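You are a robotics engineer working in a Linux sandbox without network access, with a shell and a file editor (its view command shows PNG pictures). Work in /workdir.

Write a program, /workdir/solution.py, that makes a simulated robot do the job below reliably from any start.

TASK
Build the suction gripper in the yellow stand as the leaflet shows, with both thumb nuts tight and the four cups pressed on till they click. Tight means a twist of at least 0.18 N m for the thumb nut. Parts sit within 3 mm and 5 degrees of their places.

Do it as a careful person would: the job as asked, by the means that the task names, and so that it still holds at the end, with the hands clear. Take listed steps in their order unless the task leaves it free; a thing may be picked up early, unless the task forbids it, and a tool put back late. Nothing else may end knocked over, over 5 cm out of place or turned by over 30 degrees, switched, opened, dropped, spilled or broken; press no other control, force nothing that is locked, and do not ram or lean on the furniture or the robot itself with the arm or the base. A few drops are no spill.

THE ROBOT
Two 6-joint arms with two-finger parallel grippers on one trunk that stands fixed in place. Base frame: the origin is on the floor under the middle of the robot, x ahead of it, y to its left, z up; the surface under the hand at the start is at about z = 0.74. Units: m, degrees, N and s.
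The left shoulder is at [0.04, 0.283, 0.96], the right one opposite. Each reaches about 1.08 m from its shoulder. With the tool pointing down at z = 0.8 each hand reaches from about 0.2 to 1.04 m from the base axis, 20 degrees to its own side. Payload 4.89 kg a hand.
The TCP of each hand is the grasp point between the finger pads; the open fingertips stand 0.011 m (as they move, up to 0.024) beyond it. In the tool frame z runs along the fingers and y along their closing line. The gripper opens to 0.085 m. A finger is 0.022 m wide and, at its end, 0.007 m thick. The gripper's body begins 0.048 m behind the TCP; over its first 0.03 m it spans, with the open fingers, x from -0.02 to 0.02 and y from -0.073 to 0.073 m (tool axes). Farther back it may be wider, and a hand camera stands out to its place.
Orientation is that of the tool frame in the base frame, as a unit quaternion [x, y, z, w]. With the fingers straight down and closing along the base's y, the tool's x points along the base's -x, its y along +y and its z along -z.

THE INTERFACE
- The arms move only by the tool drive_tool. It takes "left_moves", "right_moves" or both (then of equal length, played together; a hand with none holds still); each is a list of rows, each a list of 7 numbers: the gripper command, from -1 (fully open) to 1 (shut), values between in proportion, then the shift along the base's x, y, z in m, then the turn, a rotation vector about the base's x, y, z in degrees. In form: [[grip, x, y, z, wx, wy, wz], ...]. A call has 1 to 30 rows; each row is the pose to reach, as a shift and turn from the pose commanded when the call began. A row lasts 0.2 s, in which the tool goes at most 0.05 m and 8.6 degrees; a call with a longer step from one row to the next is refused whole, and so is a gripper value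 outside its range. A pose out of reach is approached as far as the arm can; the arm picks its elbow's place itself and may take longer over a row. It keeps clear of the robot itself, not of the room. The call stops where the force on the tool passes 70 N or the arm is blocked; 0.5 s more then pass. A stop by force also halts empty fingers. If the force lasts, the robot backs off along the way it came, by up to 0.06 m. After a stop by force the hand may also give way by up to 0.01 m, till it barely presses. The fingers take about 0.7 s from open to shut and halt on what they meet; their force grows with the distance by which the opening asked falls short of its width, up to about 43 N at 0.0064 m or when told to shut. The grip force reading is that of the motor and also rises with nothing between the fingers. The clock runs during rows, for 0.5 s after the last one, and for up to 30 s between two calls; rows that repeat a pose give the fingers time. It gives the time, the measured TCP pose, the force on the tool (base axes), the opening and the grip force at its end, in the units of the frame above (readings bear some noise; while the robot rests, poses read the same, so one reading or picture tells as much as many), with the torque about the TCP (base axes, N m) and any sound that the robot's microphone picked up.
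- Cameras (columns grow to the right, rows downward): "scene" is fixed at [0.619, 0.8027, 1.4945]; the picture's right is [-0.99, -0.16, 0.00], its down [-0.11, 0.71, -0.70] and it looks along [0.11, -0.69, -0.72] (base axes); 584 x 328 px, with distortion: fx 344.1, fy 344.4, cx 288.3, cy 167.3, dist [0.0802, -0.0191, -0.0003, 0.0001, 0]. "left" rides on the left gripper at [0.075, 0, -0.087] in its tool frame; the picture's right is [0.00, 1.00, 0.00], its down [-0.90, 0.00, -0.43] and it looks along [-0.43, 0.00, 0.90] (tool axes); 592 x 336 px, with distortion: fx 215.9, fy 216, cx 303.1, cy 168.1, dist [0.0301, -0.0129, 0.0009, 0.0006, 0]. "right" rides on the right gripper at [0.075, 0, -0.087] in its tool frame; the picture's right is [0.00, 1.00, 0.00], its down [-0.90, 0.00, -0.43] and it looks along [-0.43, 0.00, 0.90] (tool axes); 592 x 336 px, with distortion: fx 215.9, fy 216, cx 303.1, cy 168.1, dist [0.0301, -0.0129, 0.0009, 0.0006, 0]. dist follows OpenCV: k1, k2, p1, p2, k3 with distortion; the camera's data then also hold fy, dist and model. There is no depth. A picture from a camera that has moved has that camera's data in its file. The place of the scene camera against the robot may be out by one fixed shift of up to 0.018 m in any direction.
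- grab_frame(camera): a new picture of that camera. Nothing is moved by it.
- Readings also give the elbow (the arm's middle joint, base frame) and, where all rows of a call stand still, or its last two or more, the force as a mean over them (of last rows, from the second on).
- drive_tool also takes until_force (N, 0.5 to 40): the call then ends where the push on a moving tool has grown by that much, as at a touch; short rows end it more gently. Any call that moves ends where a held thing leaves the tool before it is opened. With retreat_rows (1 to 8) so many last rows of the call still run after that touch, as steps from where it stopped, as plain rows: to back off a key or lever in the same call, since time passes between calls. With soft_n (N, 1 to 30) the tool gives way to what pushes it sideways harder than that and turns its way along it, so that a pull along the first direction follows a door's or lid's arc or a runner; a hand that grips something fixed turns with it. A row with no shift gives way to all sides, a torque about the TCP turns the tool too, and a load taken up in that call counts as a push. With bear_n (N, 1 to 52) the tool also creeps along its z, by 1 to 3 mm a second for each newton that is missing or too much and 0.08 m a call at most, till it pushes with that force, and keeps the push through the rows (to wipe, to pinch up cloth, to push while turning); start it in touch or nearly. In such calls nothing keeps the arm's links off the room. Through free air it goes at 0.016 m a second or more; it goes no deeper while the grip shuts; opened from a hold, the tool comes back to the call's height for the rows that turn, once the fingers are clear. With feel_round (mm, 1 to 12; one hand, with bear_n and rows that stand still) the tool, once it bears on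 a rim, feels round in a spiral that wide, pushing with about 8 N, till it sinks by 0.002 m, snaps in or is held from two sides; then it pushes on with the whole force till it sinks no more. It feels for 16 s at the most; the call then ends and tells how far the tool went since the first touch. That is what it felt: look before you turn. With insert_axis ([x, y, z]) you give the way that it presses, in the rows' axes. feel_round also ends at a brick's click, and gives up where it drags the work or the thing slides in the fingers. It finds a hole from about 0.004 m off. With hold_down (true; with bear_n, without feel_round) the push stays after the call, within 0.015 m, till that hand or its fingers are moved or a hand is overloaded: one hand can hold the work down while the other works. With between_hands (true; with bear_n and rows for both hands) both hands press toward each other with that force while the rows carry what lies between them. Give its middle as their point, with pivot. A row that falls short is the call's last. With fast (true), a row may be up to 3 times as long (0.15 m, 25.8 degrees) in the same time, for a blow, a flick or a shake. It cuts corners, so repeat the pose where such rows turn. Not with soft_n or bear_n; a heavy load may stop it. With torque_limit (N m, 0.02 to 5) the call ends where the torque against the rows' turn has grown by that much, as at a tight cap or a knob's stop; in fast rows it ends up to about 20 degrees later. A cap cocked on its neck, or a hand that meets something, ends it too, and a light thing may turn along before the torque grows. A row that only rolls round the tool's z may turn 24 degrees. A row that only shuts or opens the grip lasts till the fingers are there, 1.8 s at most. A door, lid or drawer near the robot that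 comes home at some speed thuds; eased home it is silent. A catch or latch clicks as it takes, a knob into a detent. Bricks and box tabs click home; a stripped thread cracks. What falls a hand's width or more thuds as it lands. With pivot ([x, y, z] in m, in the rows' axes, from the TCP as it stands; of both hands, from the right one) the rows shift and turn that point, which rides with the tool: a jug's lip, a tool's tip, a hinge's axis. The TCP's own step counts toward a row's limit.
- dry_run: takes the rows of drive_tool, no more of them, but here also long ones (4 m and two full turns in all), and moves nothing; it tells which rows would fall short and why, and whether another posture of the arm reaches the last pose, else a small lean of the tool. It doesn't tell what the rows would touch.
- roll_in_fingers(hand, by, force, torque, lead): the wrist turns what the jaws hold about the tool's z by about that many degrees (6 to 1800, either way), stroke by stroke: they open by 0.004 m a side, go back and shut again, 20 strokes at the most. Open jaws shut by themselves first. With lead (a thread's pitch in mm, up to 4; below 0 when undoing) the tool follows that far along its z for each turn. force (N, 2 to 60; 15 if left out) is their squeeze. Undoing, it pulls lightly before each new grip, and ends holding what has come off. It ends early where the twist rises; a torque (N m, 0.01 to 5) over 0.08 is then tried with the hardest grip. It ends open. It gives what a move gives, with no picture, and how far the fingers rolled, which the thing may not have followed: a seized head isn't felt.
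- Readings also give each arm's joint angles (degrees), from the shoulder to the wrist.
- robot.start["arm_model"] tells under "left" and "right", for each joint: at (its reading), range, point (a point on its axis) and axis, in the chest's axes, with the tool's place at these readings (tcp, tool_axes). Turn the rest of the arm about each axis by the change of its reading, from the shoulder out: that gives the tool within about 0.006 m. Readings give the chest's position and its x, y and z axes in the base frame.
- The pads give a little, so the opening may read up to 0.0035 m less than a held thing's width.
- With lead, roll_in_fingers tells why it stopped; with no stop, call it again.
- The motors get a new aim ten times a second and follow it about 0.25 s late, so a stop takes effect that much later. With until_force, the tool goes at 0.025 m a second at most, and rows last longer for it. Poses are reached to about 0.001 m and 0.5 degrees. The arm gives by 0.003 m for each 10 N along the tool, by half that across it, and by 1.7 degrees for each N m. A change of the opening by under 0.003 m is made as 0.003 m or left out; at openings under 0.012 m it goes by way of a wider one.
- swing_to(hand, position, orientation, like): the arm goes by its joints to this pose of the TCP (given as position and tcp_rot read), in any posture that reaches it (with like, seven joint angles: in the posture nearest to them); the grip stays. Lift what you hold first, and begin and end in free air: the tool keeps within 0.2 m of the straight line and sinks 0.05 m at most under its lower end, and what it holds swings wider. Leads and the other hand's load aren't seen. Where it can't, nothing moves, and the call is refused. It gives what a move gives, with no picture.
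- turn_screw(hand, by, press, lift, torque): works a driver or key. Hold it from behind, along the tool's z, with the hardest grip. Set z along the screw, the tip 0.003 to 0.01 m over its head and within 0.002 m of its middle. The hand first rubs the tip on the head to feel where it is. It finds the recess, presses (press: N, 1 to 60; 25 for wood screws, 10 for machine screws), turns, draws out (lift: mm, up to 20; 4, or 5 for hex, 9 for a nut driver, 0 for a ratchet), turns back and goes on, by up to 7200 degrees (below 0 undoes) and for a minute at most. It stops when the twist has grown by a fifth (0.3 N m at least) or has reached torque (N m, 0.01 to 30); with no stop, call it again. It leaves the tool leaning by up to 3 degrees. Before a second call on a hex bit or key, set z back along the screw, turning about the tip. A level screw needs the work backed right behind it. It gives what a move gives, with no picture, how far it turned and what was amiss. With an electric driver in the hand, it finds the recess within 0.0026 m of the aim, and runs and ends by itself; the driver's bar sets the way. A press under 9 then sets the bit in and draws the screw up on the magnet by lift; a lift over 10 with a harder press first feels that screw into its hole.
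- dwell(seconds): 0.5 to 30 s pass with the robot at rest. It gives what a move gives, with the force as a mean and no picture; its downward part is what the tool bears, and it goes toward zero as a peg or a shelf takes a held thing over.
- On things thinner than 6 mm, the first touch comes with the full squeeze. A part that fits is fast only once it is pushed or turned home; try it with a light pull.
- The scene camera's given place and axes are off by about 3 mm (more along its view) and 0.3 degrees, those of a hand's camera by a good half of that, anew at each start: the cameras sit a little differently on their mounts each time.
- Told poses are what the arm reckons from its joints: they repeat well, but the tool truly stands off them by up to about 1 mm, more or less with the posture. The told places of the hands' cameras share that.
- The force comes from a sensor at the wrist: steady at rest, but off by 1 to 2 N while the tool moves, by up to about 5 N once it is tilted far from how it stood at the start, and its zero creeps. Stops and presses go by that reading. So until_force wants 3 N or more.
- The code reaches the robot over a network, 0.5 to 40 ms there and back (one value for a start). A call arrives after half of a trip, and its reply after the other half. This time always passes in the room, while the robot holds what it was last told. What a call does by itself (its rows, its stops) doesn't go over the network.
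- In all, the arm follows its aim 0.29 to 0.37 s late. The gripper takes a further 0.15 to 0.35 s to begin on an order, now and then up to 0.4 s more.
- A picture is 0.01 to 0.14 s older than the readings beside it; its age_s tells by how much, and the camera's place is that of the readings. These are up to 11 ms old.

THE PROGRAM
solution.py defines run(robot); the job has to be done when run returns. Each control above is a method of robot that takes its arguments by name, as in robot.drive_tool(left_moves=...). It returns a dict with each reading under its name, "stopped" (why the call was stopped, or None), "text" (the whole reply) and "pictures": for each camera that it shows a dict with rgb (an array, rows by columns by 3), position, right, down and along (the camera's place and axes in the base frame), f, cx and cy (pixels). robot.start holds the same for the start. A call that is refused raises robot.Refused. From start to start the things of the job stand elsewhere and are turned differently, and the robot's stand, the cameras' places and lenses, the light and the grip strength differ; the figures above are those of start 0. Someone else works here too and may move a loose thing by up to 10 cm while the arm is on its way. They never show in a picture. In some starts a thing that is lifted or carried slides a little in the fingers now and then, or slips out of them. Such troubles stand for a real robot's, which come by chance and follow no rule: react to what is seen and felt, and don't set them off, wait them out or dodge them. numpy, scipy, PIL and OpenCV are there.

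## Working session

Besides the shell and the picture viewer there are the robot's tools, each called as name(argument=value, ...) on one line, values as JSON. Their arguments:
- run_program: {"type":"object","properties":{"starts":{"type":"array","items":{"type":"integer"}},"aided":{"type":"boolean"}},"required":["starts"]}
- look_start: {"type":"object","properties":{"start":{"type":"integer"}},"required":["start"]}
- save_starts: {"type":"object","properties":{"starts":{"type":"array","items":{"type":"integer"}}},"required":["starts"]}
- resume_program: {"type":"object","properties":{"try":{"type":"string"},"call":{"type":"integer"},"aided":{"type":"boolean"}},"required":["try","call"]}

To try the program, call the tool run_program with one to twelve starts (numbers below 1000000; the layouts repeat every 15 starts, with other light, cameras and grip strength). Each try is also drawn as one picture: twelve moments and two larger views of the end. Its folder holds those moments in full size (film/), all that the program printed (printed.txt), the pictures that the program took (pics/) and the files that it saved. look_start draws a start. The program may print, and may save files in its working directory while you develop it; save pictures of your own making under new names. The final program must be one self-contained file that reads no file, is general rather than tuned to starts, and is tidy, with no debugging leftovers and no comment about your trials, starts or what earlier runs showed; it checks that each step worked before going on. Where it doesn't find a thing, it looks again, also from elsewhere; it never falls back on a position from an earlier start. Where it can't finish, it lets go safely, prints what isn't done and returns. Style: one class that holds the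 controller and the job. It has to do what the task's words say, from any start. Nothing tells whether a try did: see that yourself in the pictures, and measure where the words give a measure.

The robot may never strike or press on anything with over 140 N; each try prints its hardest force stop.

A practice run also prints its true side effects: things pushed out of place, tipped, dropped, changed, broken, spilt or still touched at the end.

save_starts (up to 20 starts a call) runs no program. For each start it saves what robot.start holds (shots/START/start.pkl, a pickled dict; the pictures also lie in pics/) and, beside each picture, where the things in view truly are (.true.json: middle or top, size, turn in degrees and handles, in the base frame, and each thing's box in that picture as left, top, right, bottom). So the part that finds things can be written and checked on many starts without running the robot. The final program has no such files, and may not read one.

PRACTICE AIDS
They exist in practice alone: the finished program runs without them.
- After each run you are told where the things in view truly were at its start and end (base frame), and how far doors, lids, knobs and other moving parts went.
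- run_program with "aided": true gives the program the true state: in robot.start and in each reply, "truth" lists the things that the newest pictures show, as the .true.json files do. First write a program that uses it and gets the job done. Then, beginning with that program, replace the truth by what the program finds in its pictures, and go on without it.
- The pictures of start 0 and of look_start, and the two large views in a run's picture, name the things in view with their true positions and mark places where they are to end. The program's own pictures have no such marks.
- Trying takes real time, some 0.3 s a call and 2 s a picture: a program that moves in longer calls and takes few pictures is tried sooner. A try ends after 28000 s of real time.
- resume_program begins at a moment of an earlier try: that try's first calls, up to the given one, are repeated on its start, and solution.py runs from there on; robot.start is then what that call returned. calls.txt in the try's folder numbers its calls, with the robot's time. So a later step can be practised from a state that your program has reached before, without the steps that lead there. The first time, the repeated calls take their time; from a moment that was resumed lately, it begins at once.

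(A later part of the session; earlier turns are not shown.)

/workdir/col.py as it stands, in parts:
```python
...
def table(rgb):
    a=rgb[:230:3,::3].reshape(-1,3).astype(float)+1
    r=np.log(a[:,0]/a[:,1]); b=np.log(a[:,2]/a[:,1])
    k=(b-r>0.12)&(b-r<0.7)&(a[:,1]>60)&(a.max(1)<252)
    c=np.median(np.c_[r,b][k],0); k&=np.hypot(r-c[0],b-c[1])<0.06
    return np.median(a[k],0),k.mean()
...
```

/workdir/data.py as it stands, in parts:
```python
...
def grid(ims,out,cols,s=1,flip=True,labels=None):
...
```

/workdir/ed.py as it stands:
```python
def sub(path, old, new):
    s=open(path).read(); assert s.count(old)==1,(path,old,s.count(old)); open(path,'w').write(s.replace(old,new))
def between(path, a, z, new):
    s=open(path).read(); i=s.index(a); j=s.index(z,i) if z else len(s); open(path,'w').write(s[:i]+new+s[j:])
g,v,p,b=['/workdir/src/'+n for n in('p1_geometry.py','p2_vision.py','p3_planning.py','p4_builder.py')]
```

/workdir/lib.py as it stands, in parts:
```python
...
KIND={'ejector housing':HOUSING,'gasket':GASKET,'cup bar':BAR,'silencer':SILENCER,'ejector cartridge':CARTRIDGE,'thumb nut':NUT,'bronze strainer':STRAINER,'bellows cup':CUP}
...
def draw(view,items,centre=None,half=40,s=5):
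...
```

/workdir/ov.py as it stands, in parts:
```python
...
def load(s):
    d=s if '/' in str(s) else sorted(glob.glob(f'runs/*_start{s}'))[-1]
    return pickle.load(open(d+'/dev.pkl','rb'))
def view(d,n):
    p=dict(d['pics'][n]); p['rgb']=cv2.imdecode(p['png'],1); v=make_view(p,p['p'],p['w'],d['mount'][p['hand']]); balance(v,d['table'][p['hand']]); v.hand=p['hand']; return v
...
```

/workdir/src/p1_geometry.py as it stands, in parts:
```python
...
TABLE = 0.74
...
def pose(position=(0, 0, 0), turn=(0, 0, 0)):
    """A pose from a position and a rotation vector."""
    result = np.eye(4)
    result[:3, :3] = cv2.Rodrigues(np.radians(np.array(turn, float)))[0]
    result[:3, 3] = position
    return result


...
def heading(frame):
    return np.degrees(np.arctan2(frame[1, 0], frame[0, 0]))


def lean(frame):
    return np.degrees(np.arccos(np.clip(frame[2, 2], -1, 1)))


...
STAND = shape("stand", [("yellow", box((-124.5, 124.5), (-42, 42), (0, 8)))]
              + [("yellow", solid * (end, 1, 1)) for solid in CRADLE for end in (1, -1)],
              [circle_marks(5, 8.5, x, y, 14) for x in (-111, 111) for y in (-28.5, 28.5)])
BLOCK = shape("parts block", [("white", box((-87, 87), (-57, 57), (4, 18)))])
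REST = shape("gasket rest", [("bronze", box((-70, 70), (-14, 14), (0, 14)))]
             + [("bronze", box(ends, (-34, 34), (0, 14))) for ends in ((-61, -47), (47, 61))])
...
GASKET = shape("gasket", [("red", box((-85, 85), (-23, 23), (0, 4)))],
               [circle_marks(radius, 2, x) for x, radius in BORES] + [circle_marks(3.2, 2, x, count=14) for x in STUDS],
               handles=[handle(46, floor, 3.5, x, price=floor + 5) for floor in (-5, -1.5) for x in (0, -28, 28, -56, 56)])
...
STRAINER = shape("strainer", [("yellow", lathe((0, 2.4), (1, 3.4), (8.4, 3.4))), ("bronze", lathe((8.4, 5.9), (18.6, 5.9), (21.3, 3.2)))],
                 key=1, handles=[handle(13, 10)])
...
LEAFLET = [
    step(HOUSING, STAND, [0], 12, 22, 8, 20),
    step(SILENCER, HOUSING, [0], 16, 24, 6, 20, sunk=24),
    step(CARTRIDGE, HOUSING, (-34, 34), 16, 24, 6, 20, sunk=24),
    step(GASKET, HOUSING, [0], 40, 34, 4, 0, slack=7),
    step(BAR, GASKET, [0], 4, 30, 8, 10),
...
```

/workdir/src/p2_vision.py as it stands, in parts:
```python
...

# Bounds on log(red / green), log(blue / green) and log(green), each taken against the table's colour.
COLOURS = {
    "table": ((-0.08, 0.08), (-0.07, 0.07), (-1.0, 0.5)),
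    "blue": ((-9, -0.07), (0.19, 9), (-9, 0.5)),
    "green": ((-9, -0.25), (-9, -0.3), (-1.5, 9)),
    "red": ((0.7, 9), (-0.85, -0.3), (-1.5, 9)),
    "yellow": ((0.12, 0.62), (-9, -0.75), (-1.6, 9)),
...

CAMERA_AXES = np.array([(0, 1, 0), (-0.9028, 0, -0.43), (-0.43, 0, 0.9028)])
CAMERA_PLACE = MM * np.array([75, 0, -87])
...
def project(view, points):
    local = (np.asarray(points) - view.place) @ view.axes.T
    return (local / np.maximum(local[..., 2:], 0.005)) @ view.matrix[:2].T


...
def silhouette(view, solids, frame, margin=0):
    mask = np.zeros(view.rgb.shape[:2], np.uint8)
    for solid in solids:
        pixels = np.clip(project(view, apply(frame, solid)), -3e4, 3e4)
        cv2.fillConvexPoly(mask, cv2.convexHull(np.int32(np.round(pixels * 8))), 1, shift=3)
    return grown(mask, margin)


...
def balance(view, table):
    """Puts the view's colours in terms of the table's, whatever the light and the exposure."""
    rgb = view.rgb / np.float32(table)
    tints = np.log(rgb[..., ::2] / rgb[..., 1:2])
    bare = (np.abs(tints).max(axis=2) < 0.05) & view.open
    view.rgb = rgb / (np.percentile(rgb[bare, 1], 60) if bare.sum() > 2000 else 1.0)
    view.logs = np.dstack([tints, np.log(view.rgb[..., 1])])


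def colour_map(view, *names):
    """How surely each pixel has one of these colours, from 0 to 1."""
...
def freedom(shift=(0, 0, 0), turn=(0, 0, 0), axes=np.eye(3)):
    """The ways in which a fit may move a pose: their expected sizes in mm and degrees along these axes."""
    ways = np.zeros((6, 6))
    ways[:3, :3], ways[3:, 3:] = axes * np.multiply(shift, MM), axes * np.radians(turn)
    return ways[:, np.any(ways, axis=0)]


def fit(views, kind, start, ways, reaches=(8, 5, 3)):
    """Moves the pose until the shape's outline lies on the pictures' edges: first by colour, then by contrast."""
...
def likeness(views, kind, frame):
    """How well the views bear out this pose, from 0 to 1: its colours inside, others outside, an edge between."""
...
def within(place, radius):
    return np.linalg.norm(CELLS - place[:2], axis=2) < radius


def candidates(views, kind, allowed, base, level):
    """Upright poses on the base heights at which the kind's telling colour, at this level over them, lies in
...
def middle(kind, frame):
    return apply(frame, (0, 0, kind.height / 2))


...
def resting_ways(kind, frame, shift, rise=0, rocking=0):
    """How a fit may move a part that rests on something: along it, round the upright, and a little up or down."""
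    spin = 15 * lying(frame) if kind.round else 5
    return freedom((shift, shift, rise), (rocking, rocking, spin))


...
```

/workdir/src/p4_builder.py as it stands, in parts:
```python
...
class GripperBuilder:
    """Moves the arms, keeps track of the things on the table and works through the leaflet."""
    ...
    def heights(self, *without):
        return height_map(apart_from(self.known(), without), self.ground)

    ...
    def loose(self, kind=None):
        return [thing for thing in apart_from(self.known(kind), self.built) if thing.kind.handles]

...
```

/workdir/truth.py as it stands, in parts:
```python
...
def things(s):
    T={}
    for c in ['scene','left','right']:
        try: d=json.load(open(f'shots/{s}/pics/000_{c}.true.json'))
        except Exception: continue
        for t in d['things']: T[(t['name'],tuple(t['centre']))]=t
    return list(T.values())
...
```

View /workdir/pics/b.png

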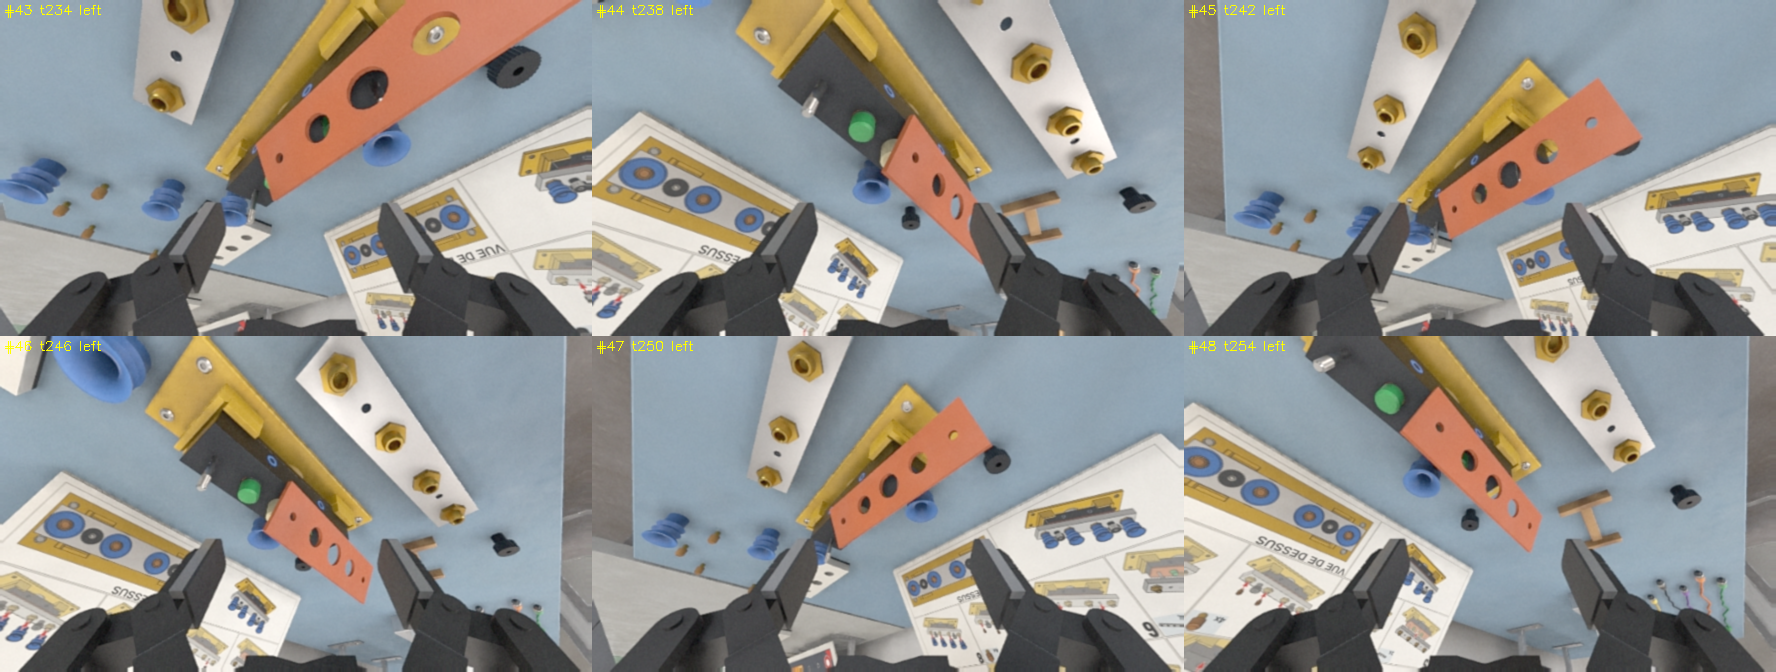

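View /workdir/pics/a.png

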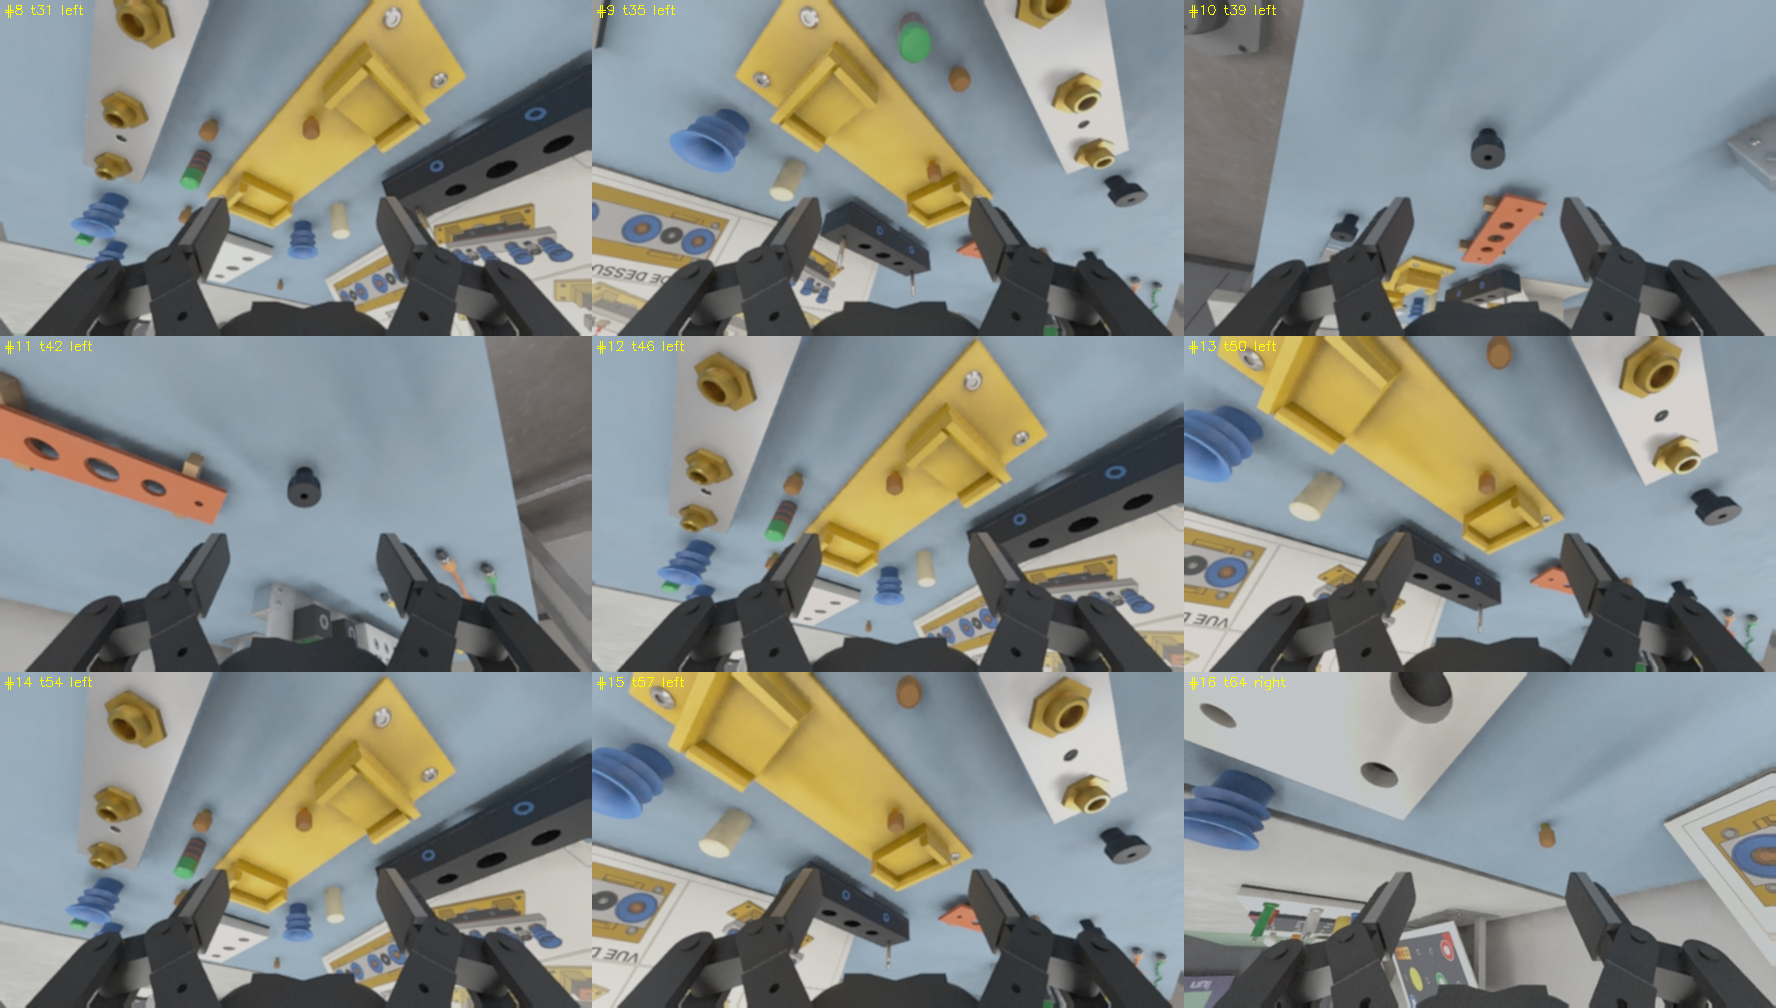

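```bash
cd /workdir && cat > t27.py <<'EOF'
from ov import *
tiles=[];labels=[]
for run,pos in (('runs/021_start7',(0.831,0.191)),('runs/020_start102',(0.86,0.032)),('runs/017_start6',(0.860,0.050)),('runs/017_start3',(0.844,0.030))):
    d=load(run); vs=[view(d,n) for n in (8,9)]
    f=pose((*pos,TABLE+0.008)); f=fit(vs,STRAINER,f,resting_ways(STRAINER,f,3,1),(3,))
    print(run,f[:3,3].round(4),'likeness %.2f'%likeness(vs,STRAINER,f),d['table']['left'])
    for v in vs:
        m=silhouette(v,[STRAINER.solids[1]],f,-1); o=silhouette(v,STRAINER.solids,f,5)&~silhouette(v,STRAINER.solids,f,2)
        print('  in',np.percentile(v.logs[m],(15,50,85),axis=0).T.round(2).tolist(),'out',np.percentile(v.logs[o],(15,50,85),axis=0).T.round(2).tolist(), '%.2f %.2f'%(colour_map(v,'bronze')[m].mean(),colour_map(v,'bronze')[o].mean()))
        tiles.append(draw(v,[(STRAINER,f)],middle(STRAINER,f),24,6)); c=project(v,middle(STRAINER,f)).astype(int)
        tiles.append(cv2.resize(np.dstack([np.uint8(255*colour_map(v,'bronze')[c[1]-24:c[1]+24,c[0]-24:c[0]+24])]*3),(288,288)))
grid(tiles,'pics/a.png',4,flip=False)
EOF
python3 t27.py
```

```text
runs/021_start7 [0.8306 0.191  0.7478] likeness 0.32 [140.14384 172.72452 197.9485 ]
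  in [[0.6, 0.68, 0.75], [-1.34, -1.03, -0.82], [-0.83, -0.77, -0.56]] out [[0.39, 0.41, 0.44], [-1.21, -1.14, -1.03], [-0.29, -0.01, 0.13]] 0.60 0.15
  in [[0.59, 0.67, 0.75], [-1.38, -1.07, -0.8], [-0.87, -0.76, -0.51]] out [[0.41, 0.43, 0.58], [-3.04, -1.23, -1.13], [-0.73, -0.23, -0.01]] 0.56 0.06
runs/020_start102 [0.8596 0.0316 0.7482] likeness 0.44 [155.17337 177.57588 192.33255]
  in [[0.57, 0.64, 0.71], [-1.19, -0.95, -0.8], [-0.65, -0.51, -0.39]] out [[0.31, 0.39, 0.42], [-1.27, -1.21, -1.17], [-0.12, 0.1, 0.19]] 0.75 0.00
  in [[0.57, 0.67, 0.76], [-1.42, -1.04, -0.81], [-0.7, -0.58, -0.33]] out [[0.41, 0.42, 0.43], [-1.27, -1.21, -1.17], [-0.1, 0.04, 0.16]] 0.58 0.01
runs/017_start6 [0.8602 0.0496 0.7488] likeness 0.34 [155.92903 182.48804 202.46394]
  in [[0.59, 0.62, 0.69], [-1.11, -0.88, -0.79], [-0.78, -0.6, -0.52]] out [[0.4, 0.41, 0.42], [-1.03, -0.92, -0.76], [-0.31, -0.16, -0.05]] 0.82 0.29
  in [[0.61, 0.67, 0.78], [-1.46, -1.04, -0.8], [-0.81, -0.71, -0.57]] out [[0.4, 0.43, 0.55], [-2.94, -1.08, -0.9], [-0.73, -0.25, -0.13]] 0.56 0.23
runs/017_start3 [0.8439 0.0296 0.7483] likeness 0.42 [132.52417 147.46121 157.63104]
  in [[0.6, 0.63, 0.71], [-1.27, -0.96, -0.83], [-0.84, -0.62, -0.55]] out [[0.39, 0.4, 0.41], [-1.03, -0.98, -0.87], [-0.1, -0.01, 0.04]] 0.70 0.19
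  in [[0.61, 0.66, 0.74], [-1.34, -1.03, -0.84], [-0.84, -0.73, -0.59]] out [[0.39, 0.4, 0.42], [-1.06, -0.89, -0.83], [-0.17, 0.03, 0.05]] 0.58 0.12
```

View /workdir/pics/a.png

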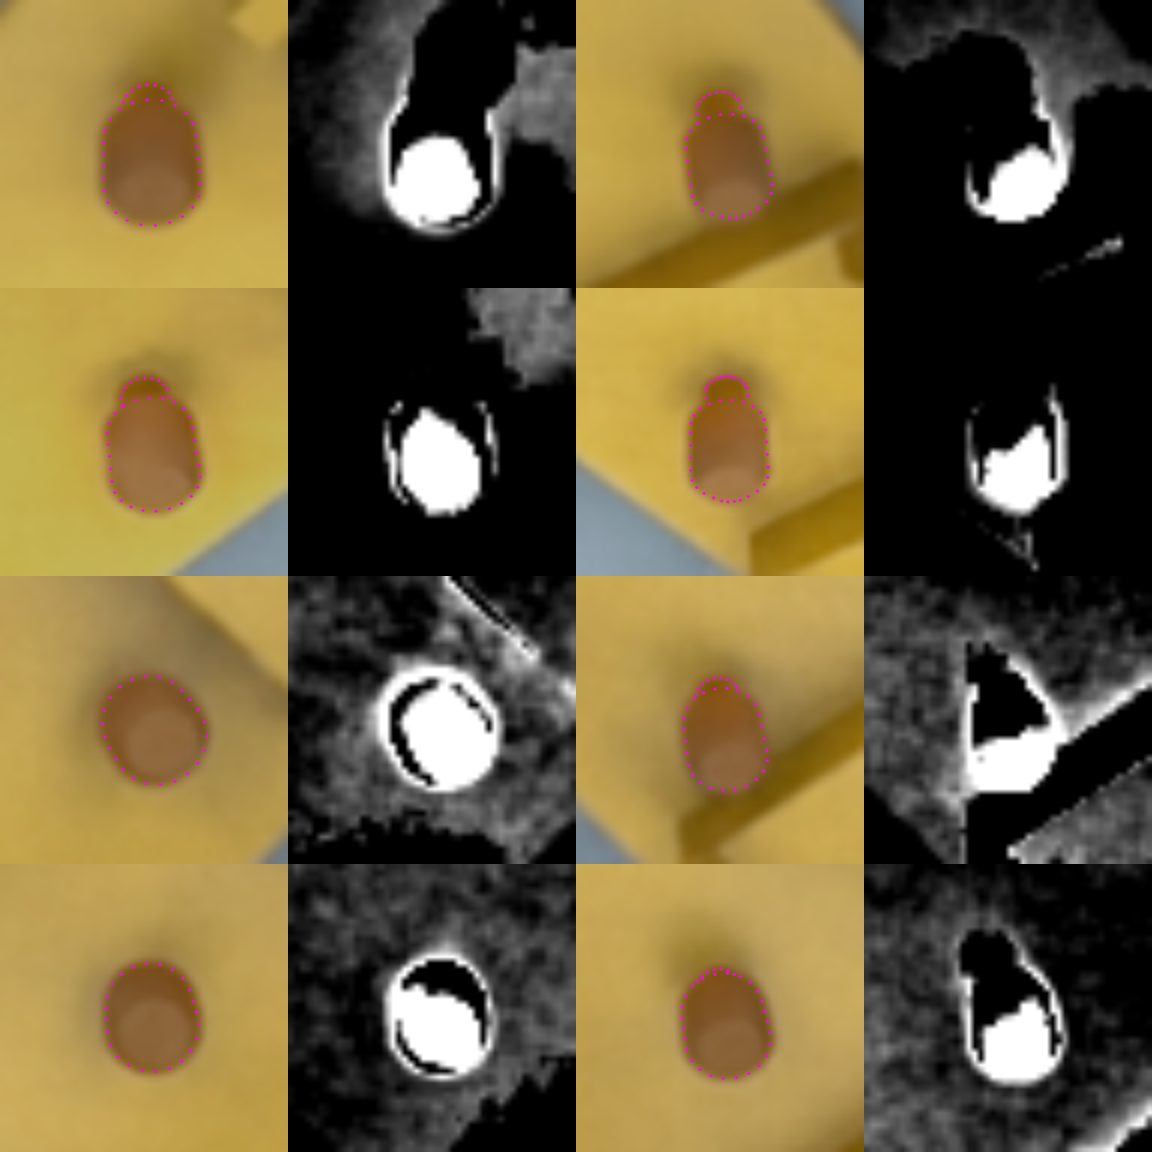

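```bash
cd /workdir && cat > t28.py <<'EOF'
from ov import *
import collections
K={k.name:k for k in list(KIND.values())+[STAND]}; SH={s.kind.name:s.showing for s in LEAFLET}
acc=collections.defaultdict(list)
for run in sorted(glob.glob('runs/01[7]_*')+glob.glob('runs/02[01]_*')):
    d=load(run); seen=collections.Counter()
    for s in d['shots']:
        if s['tag'] not in('hover','sits','sight') or seen[s['tag'],s['kind']]>=2: continue
        k=SH[s['kind']] if s['tag']=='sits' else K[s['kind']]; v=view(d,s['n'])
        if likeness([v],k,s['frame'])<0.25: continue
        seen[s['tag'],s['kind']]+=1
        for c in set(k.colours):
            m=silhouette(v,[q for cc,q in zip(k.colours,k.solids) if cc==c],s['frame'],-2 if k.name!='strainer' else -1)&v.open
            if c!=k.colours[k.key] or not k.round: m&=~silhouette(v,[q for cc,q in zip(k.colours,k.solids) if cc!=c and (k.round or c==k.colours[0])],s['frame'],1)
            if m.sum()>10: acc[s['kind'],c,s['tag']].append((np.percentile(v.logs[m],(10,90),axis=0),colour_map(v,c)[m].mean()))
for key in sorted(acc):
    a=np.array([x[0] for x in acc[key]]); f=[x[1] for x in acc[key]]
    print('%-28s n%2d'%(' '.join(key),len(a)),' '.join('[%5.2f %5.2f]'%(np.percentile(a[:,0,i],15),np.percentile(a[:,1,i],85)) for i in range(3)),'hit %.2f min %.2f'%(np.mean(f),np.min(f)))
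print(COLOURS)
EOF
python3 t28.py
```

```text
cartridge dull hover         n22 [ 0.27  0.54] [-0.23 -0.05] [-1.24 -0.72] hit 0.99 min 0.93
cartridge green hover        n22 [-1.01 -0.55] [-0.84 -0.61] [-0.44  0.11] hit 1.00 min 1.00
cartridge green sits         n20 [-1.26 -0.38] [-1.02 -0.58] [-0.73  0.12] hit 1.00 min 1.00
cup blue hover               n 9 [-0.48 -0.19] [ 0.35  0.54] [-1.56 -0.33] hit 0.99 min 0.97
cup blue sits                n 8 [-0.38 -0.12] [ 0.32  0.50] [-1.41 -0.33] hit 0.92 min 0.92
cup bar white hover          n10 [ 0.14  0.22] [-0.16 -0.08] [-0.00  0.75] hit 0.98 min 0.98
cup bar white sight          n10 [ 0.15  0.22] [-0.17 -0.10] [-0.34  0.45] hit 0.97 min 0.90
cup bar white sits           n 5 [ 0.12  0.20] [-0.14 -0.07] [ 0.13  0.77] hit 0.99 min 0.97
cup bar yellow hover         n10 [ 0.34  0.66] [-2.13 -0.88] [-1.28  0.37] hit 0.86 min 0.79
cup bar yellow sight         n10 [ 0.32  0.70] [-2.11 -0.74] [-1.62 -0.19] hit 0.85 min 0.75
cup bar yellow sits          n 5 [ 0.15  0.60] [-1.88 -0.39] [-1.23  0.56] hit 0.80 min 0.65
gasket red hover             n12 [ 0.73  0.98] [-0.64 -0.40] [-0.96 -0.42] hit 0.90 min 0.89
gasket red sight             n 6 [ 0.24  0.96] [-0.67 -0.44] [-0.72 -0.11] hit 0.83 min 0.83
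gasket red sits              n 7 [ 0.25  0.96] [-0.67 -0.44] [-0.74 -0.08] hit 0.83 min 0.82
housing dark hover           n15 [ 0.10  0.19] [-0.10 -0.00] [-2.00 -0.81] hit 0.92 min 0.70
housing dark sight           n22 [ 0.13  0.41] [-0.67 -0.04] [-1.72 -0.86] hit 0.84 min 0.75
housing dark sits            n11 [ 0.13  0.23] [-0.15 -0.04] [-1.79 -0.88] hit 0.89 min 0.76
housing white hover          n15 [ 0.16  0.23] [-0.18 -0.10] [-0.64  0.59] hit 0.91 min 0.61
housing white sight          n22 [ 0.16  0.23] [-0.18 -0.11] [-0.45  0.44] hit 0.97 min 0.74
housing white sits           n11 [ 0.16  0.23] [-0.18 -0.10] [-0.62  0.37] hit 0.93 min 0.71
silencer cream hover         n15 [ 0.22  0.28] [-0.43 -0.34] [-0.22  0.34] hit 1.00 min 0.99
silencer cream sits          n11 [ 0.23  0.28] [-0.42 -0.35] [-0.21  0.35] hit 1.00 min 1.00
stand yellow sight           n14 [ 0.38  0.51] [-1.67 -0.81] [-0.37  0.27] hit 0.96 min 0.86
strainer bronze hover        n10 [ 0.44  0.72] [-1.18 -0.48] [-0.93 -0.51] hit 0.83 min 0.47
strainer bronze sits         n 8 [ 0.51  0.63] [-0.92 -0.58] [-0.96 -0.46] hit 0.97 min 0.93
thumb nut dark hover         n10 [-0.04  0.19] [-0.09  0.06] [-1.91 -1.04] hit 0.96 min 0.82
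thumb nut dark sits          n 9 [ 0.12  0.19] [-0.10 -0.04] [-1.79 -1.15] hit 1.00 min 0.99
{'table': ((-0.08, 0.08), (-0.07, 0.07), (-1.0, 0.5)), 'blue': ((-9, -0.07), (0.19, 9), (-9, 0.5)), 'green': ((-9, -0.25), (-9, -0.3), (-1.5, 9)), 'red': ((0.7, 9), (-0.85, -0.3), (-1.5, 9)), 'yellow': ((0.12, 0.62), (-9, -0.75), (-1.6, 9)), 'bronze': ((0.42, 0.75), (-1.1, -0.5), (-1.4, 0.1)), 'cream': ((0.12, 0.36), (-0.58, -0.25), (-0.7, 9)), 'white': ((0.08, 0.3), (-0.24, -0.04), (-0.55, 9)), 'dark': ((-0.1, 0.5), (-0.35, 0.15), (-9, -0.85)), 'dull': ((0.1, 0.95), (-0.5, 0.05), (-9, -0.45))}
```

```bash
cd /workdir && cat > t29.py <<'EOF'
from ov import *
import collections,copy
SH={s.kind.name:s.showing for s in LEAFLET}; cases=[]
for run,pos in (('runs/021_start7',(0.831,0.191)),('runs/020_start102',(0.86,0.032)),('runs/017_start6',(0.860,0.050)),('runs/017_start3',(0.844,0.030))):
    d=load(run); vs=[view(d,n) for n in (8,9)]; f=pose((*pos,TABLE+0.008)); f=fit(vs,STRAINER,f,resting_ways(STRAINER,f,3,1),(3,)); cases.append(('plate',vs,STRAINER,f))
for run in ('runs/020_start100','runs/020_start102','runs/017_start2','runs/017_start3'):
    d=load(run); S=d['shots']
    for i,s in enumerate(S):
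        if s['kind']=='strainer' and s['tag'] in('hover','sits','inhand'):
            cases.append((s['tag'],[view(d,s['n'])],SH['strainer'] if s['tag']=='sits' else STRAINER,s['frame']))
            if s['tag']=='sits':
                q=[x for x in S[:i] if x['tag']=='sight'][-1]; v=view(d,q['n']); k=SH['strainer']
                cases.append(('empty',[v],k,fit([v],k,s['frame'],freedom((0.4,0.4,3)),(5,3))))
base=[[v.logs.copy() for v in c[1]] for c in cases]
for name,slope,br,ye in (('old',0,COLOURS['bronze'],COLOURS['yellow']),('box',0,((0.47,0.8),(-1.5,-0.5),(-1.4,-0.2)),COLOURS['yellow']),('slope',0.15,((0.37,0.68),(-1.8,-0.5),(-1.4,0.0)),((0,0.5),(-9,-0.75),(-1.6,9))),('slope2',0.15,((0.34,0.68),(-1.8,-0.45),(-1.4,0.0)),((0,0.5),(-9,-0.75),(-1.6,9)))):
    COLOURS['bronze'],COLOURS['yellow']=br,ye; r=collections.defaultdict(list)
    for c,bs in zip(cases,base):
        for v,l in zip(c[1],bs): v.logs=l.copy(); v.logs[...,0]+=slope*l[...,2-1]; v.maps={}
        r[c[0]].append(likeness(*c[1:]))
    print(name,{k:np.percentile(x,(0,50,100)).round(2).tolist() for k,x in r.items()})
EOF
python3 t29.py
```

```text
old {'plate': [0.32, 0.38, 0.44], 'hover': [0.3, 0.79, 0.87], 'inhand': [0.32, 0.46, 0.62], 'sits': [0.27, 0.58, 0.78], 'empty': [0.0, 0.0, 0.09]}
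box {'plate': [0.57, 0.66, 0.77], 'hover': [0.62, 0.74, 0.85], 'inhand': [0.27, 0.45, 0.61], 'sits': [0.26, 0.56, 0.73], 'empty': [0.0, 0.01, 0.08]}
slope {'plate': [0.7, 0.74, 0.84], 'hover': [0.63, 0.77, 0.86], 'inhand': [0.3, 0.45, 0.61], 'sits': [0.34, 0.63, 0.8], 'empty': [0.0, 0.0, 0.01]}
slope2 {'plate': [0.71, 0.74, 0.84], 'hover': [0.68, 0.82, 0.9], 'inhand': [0.31, 0.46, 0.62], 'sits': [0.32, 0.62, 0.82], 'empty': [0.0, 0.0, 0.01]}
```

```bash
cd /workdir && python3 - <<'EOF'
from ed import *
between(v,'# Bounds on log','CAMERA_AXES =','''# Bounds on redness, blueness and brightness as balance() gives them; all three are zero on the table.
COLOURS = {
    "table": ((-0.08, 0.08), (-0.07, 0.07), (-1.0, 0.5)),
    "blue": ((-9, -0.03), (0.19, 9), (-9, 0.5)),
    "green": ((-9, -0.3), (-9, -0.3), (-1.5, 9)),
    "red": ((0.61, 9), (-0.85, -0.3), (-1.5, 9)),
    "yellow": ((0.0, 0.47), (-9, -0.75), (-1.6, 9)),
    "bronze": ((0.35, 0.68), (-1.8, -0.47), (-1.4, 0.05)),
    "cream": ((0.07, 0.31), (-0.58, -0.25), (-0.7, 9)),
    "white": ((0.065, 0.28), (-0.24, -0.04), (-0.55, 9)),
    "dark": ((-0.1, 0.47), (-0.35, 0.15), (-9, -0.85)),
    "dull": ((0.08, 0.92), (-0.5, 0.05), (-9, -0.45)),
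}
''')
sub(v,"view.logs = np.dstack([tints, np.log(view.rgb[..., 1])])","view.logs = np.dstack([tints[..., 0] + 0.15 * tints[..., 1], tints[..., 1], np.log(view.rgb[..., 1])])")
EOF
python3 t28.py | head -24 | cut -c1-110; cat t19.py | head -40
```

```text
cartridge dull hover         n22 [ 0.26  0.51] [-0.23 -0.05] [-1.24 -0.72] hit 0.99 min 0.93
cartridge green hover        n22 [-1.14 -0.65] [-0.84 -0.61] [-0.44  0.11] hit 1.00 min 1.00
cartridge green sits         n20 [-1.41 -0.47] [-1.02 -0.58] [-0.73  0.12] hit 1.00 min 1.00
cup blue hover               n 9 [-0.40 -0.13] [ 0.35  0.54] [-1.56 -0.33] hit 0.99 min 0.97
cup blue sits                n 8 [-0.30 -0.07] [ 0.32  0.50] [-1.41 -0.33] hit 0.92 min 0.92
cup bar white hover          n10 [ 0.13  0.19] [-0.16 -0.08] [-0.00  0.75] hit 0.98 min 0.98
cup bar white sight          n10 [ 0.14  0.20] [-0.17 -0.10] [-0.34  0.45] hit 0.97 min 0.90
cup bar white sits           n 5 [ 0.11  0.18] [-0.14 -0.07] [ 0.13  0.77] hit 0.99 min 0.97
cup bar yellow hover         n10 [ 0.19  0.36] [-2.13 -0.88] [-1.28  0.37] hit 0.93 min 0.85
cup bar yellow sight         n10 [ 0.22  0.38] [-2.11 -0.74] [-1.62 -0.19] hit 0.90 min 0.80
cup bar yellow sits          n 5 [ 0.09  0.35] [-1.88 -0.39] [-1.23  0.56] hit 0.85 min 0.69
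gasket red hover             n12 [ 0.67  0.89] [-0.64 -0.40] [-0.96 -0.42] hit 0.90 min 0.89
gasket red sight             n 6 [ 0.18  0.87] [-0.67 -0.44] [-0.72 -0.11] hit 0.83 min 0.83
gasket red sits              n 7 [ 0.19  0.88] [-0.67 -0.44] [-0.74 -0.08] hit 0.83 min 0.82
housing dark hover           n15 [ 0.09  0.18] [-0.10 -0.00] [-2.00 -0.81] hit 0.92 min 0.70
housing dark sight           n22 [ 0.12  0.30] [-0.67 -0.04] [-1.72 -0.86] hit 0.84 min 0.75
housing dark sits            n11 [ 0.12  0.21] [-0.15 -0.04] [-1.79 -0.88] hit 0.89 min 0.76
housing white hover          n15 [ 0.15  0.21] [-0.18 -0.10] [-0.64  0.59] hit 0.91 min 0.61
housing white sight          n22 [ 0.14  0.21] [-0.18 -0.11] [-0.45  0.44] hit 0.97 min 0.74
housing white sits           n11 [ 0.14  0.21] [-0.18 -0.10] [-0.62  0.37] hit 0.93 min 0.71
silencer cream hover         n15 [ 0.17  0.22] [-0.43 -0.34] [-0.22  0.34] hit 1.00 min 0.99
silencer cream sits          n11 [ 0.18  0.22] [-0.42 -0.35] [-0.21  0.35] hit 1.00 min 1.00
stand yellow sight           n14 [ 0.23  0.32] [-1.67 -0.81] [-0.37  0.27] hit 0.97 min 0.87
strainer bronze hover        n10 [ 0.37  0.54] [-1.18 -0.48] [-0.93 -0.51] hit 0.93 min 0.86
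from t12 import *
np.set_printoptions(suppress=True,precision=2,linewidth=200)
for s in map(int,sys.argv[1:]):
    V=views(s); tt=T(s); top=table_top(V); out=[]
    for k in (STRAINER,NUT,CARTRIDGE):
        tr=[true_pose(o) for o in tt if KIND.get(o['name']) is k]; out.append('|')
        for c in candidates(V,k,top,TABLE)[:len(tr)+5]:
            l,f=best_fit(V,k,[c],3); e=min(np.linalg.norm((f-g)[:3,3]) for g in tr)*1000
            if e<8 or l>0.08: out.append('%.2f'%l+('' if e<3 else '(%.0f)'%e if e<20 else 'X(%.2f,%.2f)'%tuple(f[:2,3])))
    print(s,*out)
```

```bash
cd /workdir && cat > t30.py <<'EOF'
"""state of a run at its last picture: height map with the parts"""
from ov import *
K={k.name:k for k in list(KIND.values())+[STAND,BLOCK,REST]}
def state(run,n=-1):
    d=load(run); b=GripperBuilder(Record(start={})); b.top,b.ground=d['top'],d['ground']
    for k,f,built in d['pics'][n]['things']:
        t=Record(kind=K[k],frame=f); b.things.append(t)
        if built: b.built.append(t)
    b.built.sort(key=lambda t:t.frame[2,3]); return d,b
def plot(b):
    h=b.heights(); im=cv2.applyColorMap(np.uint8(np.clip((h-TABLE)/0.1,0,1)**0.6*255),cv2.COLORMAP_VIRIDIS); im[~b.top]//=2
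    return cv2.resize(im[::-1,::-1],None,fx=2,fy=2,interpolation=cv2.INTER_NEAREST)
if __name__=='__main__':
    ims=[]
    for run in sys.argv[1:]:
        d,b=state(run); ims.append(plot(b))
        for t in b.loose():
            if lean(t.frame)>3: print(run,t.kind.name,middle(t.kind,t.frame).round(3),t.frame[:3,2].round(2))
    cv2.imwrite('pics/a.png',np.vstack(ims))
EOF
python3 t30.py 13 2
```

```text
13 cartridge [ 0.9   -0.054  0.748] [1.   0.03 0.  ]
2 thumb nut [0.759 0.195 0.753] [ 0.76 -0.65  0.  ]
```

View /workdir/pics/a.png

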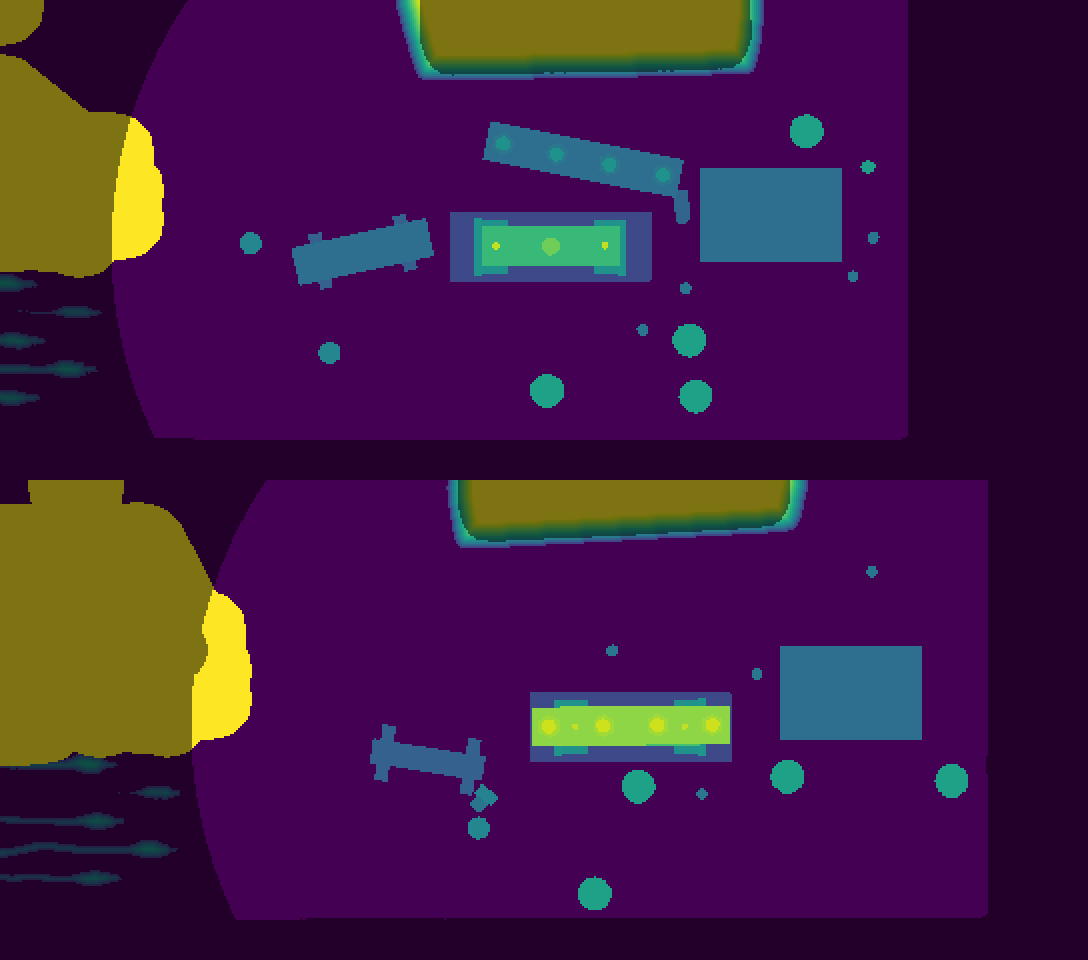

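```bash
cd /workdir && cat > t31.py <<'EOF'
from t30 import *
import time
for run,ns,kind,c in (('runs/021_start4',(45,46),GASKET,(0.841,0.126,0.814)),('runs/021_start4',(47,48),GASKET,(0.841,0.126,0.814))):
    d,b=state(run,ns[0]); vs=[view(d,n) for n in ns]; allowed=within(np.array(c),0.18); items=[]
    for h in (0,0.025,0.05,0.075):
        for st in candidates(vs,kind,allowed,TABLE+h,kind.solids[kind.key][:,2].max())[:2]:
            out=[]
            for turn in ((0,0,0),(0,20,0),(0,-20,0),(25,0,0),(-25,0,0)):
                f=st@pose(turn=turn); t=time.time()
                for rr in ((20,14,10,6),(8,5,3)): f=fit(vs,kind,f,resting_ways(kind,f,15,20,15),rr)
                l=likeness(vs,kind,f); out.append('%.2f(%.0f,%.0f)'%(l,np.linalg.norm(middle(kind,f)-c)*1000,lean(f))); items.append((l,f))
            print(h,st[:2,3].round(3),heading(st).round(),*out,'%.2fs'%(time.time()-t))
    l,f=max(items,key=lambda x:x[0]); print(middle(kind,f),f[2,:3].round(2))
grid([draw(v,[(kind,f)],s=1.2) for v in vs],'pics/a.png',2,flip=False)
EOF
python3 t31.py
```

```text
0 [0.877 0.127] 84.0 0.29(34,34) 0.30(32,30) 0.29(34,33) 0.30(34,33) 0.26(20,69) 0.02s
0 [0.932 0.152] 88.0 0.12(129,4) 0.16(101,15) 0.12(69,12) 0.20(60,12) 0.12(130,4) 0.02s
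0.025 [0.902 0.13 ] 84.0 0.22(12,23) 0.20(60,12) 0.26(15,25) 0.30(27,30) 0.20(48,16) 0.02s
0.025 [0.865 0.14 ] 84.0 0.30(33,31) 0.15(54,46) 0.73(4,62) 0.30(33,32) 0.09(61,27) 0.02s
0.05 [0.847 0.127] 84.0 0.74(4,62) 0.73(3,62) 0.73(3,62) 0.30(32,30) 0.73(4,62) 0.02s
0.05 [0.865 0.125] 68.0 0.74(3,62) 0.73(4,62) 0.73(3,62) 0.05(28,15) 0.74(4,62) 0.02s
0.075 [0.837 0.122] 84.0 0.73(4,62) 0.73(3,62) 0.73(4,62) 0.73(3,62) 0.73(4,62) 0.02s
0.075 [0.8   0.192] 176.0 0.09(89,36) 0.04(70,63) 0.07(78,11) 0.08(89,33) 0.09(90,29) 0.02s
[0.83750877 0.12612508 0.81362684] [-0.   -0.88  0.47]
0 [0.867 0.125] 84.0 0.76(3,62) 0.05(108,31) 0.73(3,59) 0.49(11,14) 0.75(3,62) 0.02s
0 [0.88  0.125] 72.0 0.75(3,62) 0.72(3,59) 0.75(3,62) 0.75(3,62) 0.75(3,62) 0.02s
0.025 [0.862 0.122] 84.0 0.75(3,62) 0.75(3,62) 0.75(3,62) 0.47(12,17) 0.75(3,62) 0.02s
0.025 [0.86  0.055] 92.0 0.12(87,42) 0.04(125,16) 0.07(87,35) 0.20(77,22) 0.06(87,44) 0.02s
0.05 [0.852 0.127] 84.0 0.49(13,16) 0.75(3,62) 0.76(3,62) 0.46(12,18) 0.75(3,62) 0.02s
0.05 [0.815 0.192] 168.0 0.05(81,12) 0.05(75,62) 0.05(73,15) 0.05(74,14) 0.06(82,3) 0.02s
0.075 [0.837 0.125] 84.0 0.48(11,15) 0.69(3,58) 0.49(11,13) 0.48(11,14) 0.75(3,62) 0.02s
0.075 [0.807 0.187] 4.0 0.08(92,36) 0.05(73,15) 0.04(67,63) 0.07(92,37) 0.10(88,62) 0.02s
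[0.83756848 0.12616734 0.81381279] [-0.01 -0.88  0.47]
```

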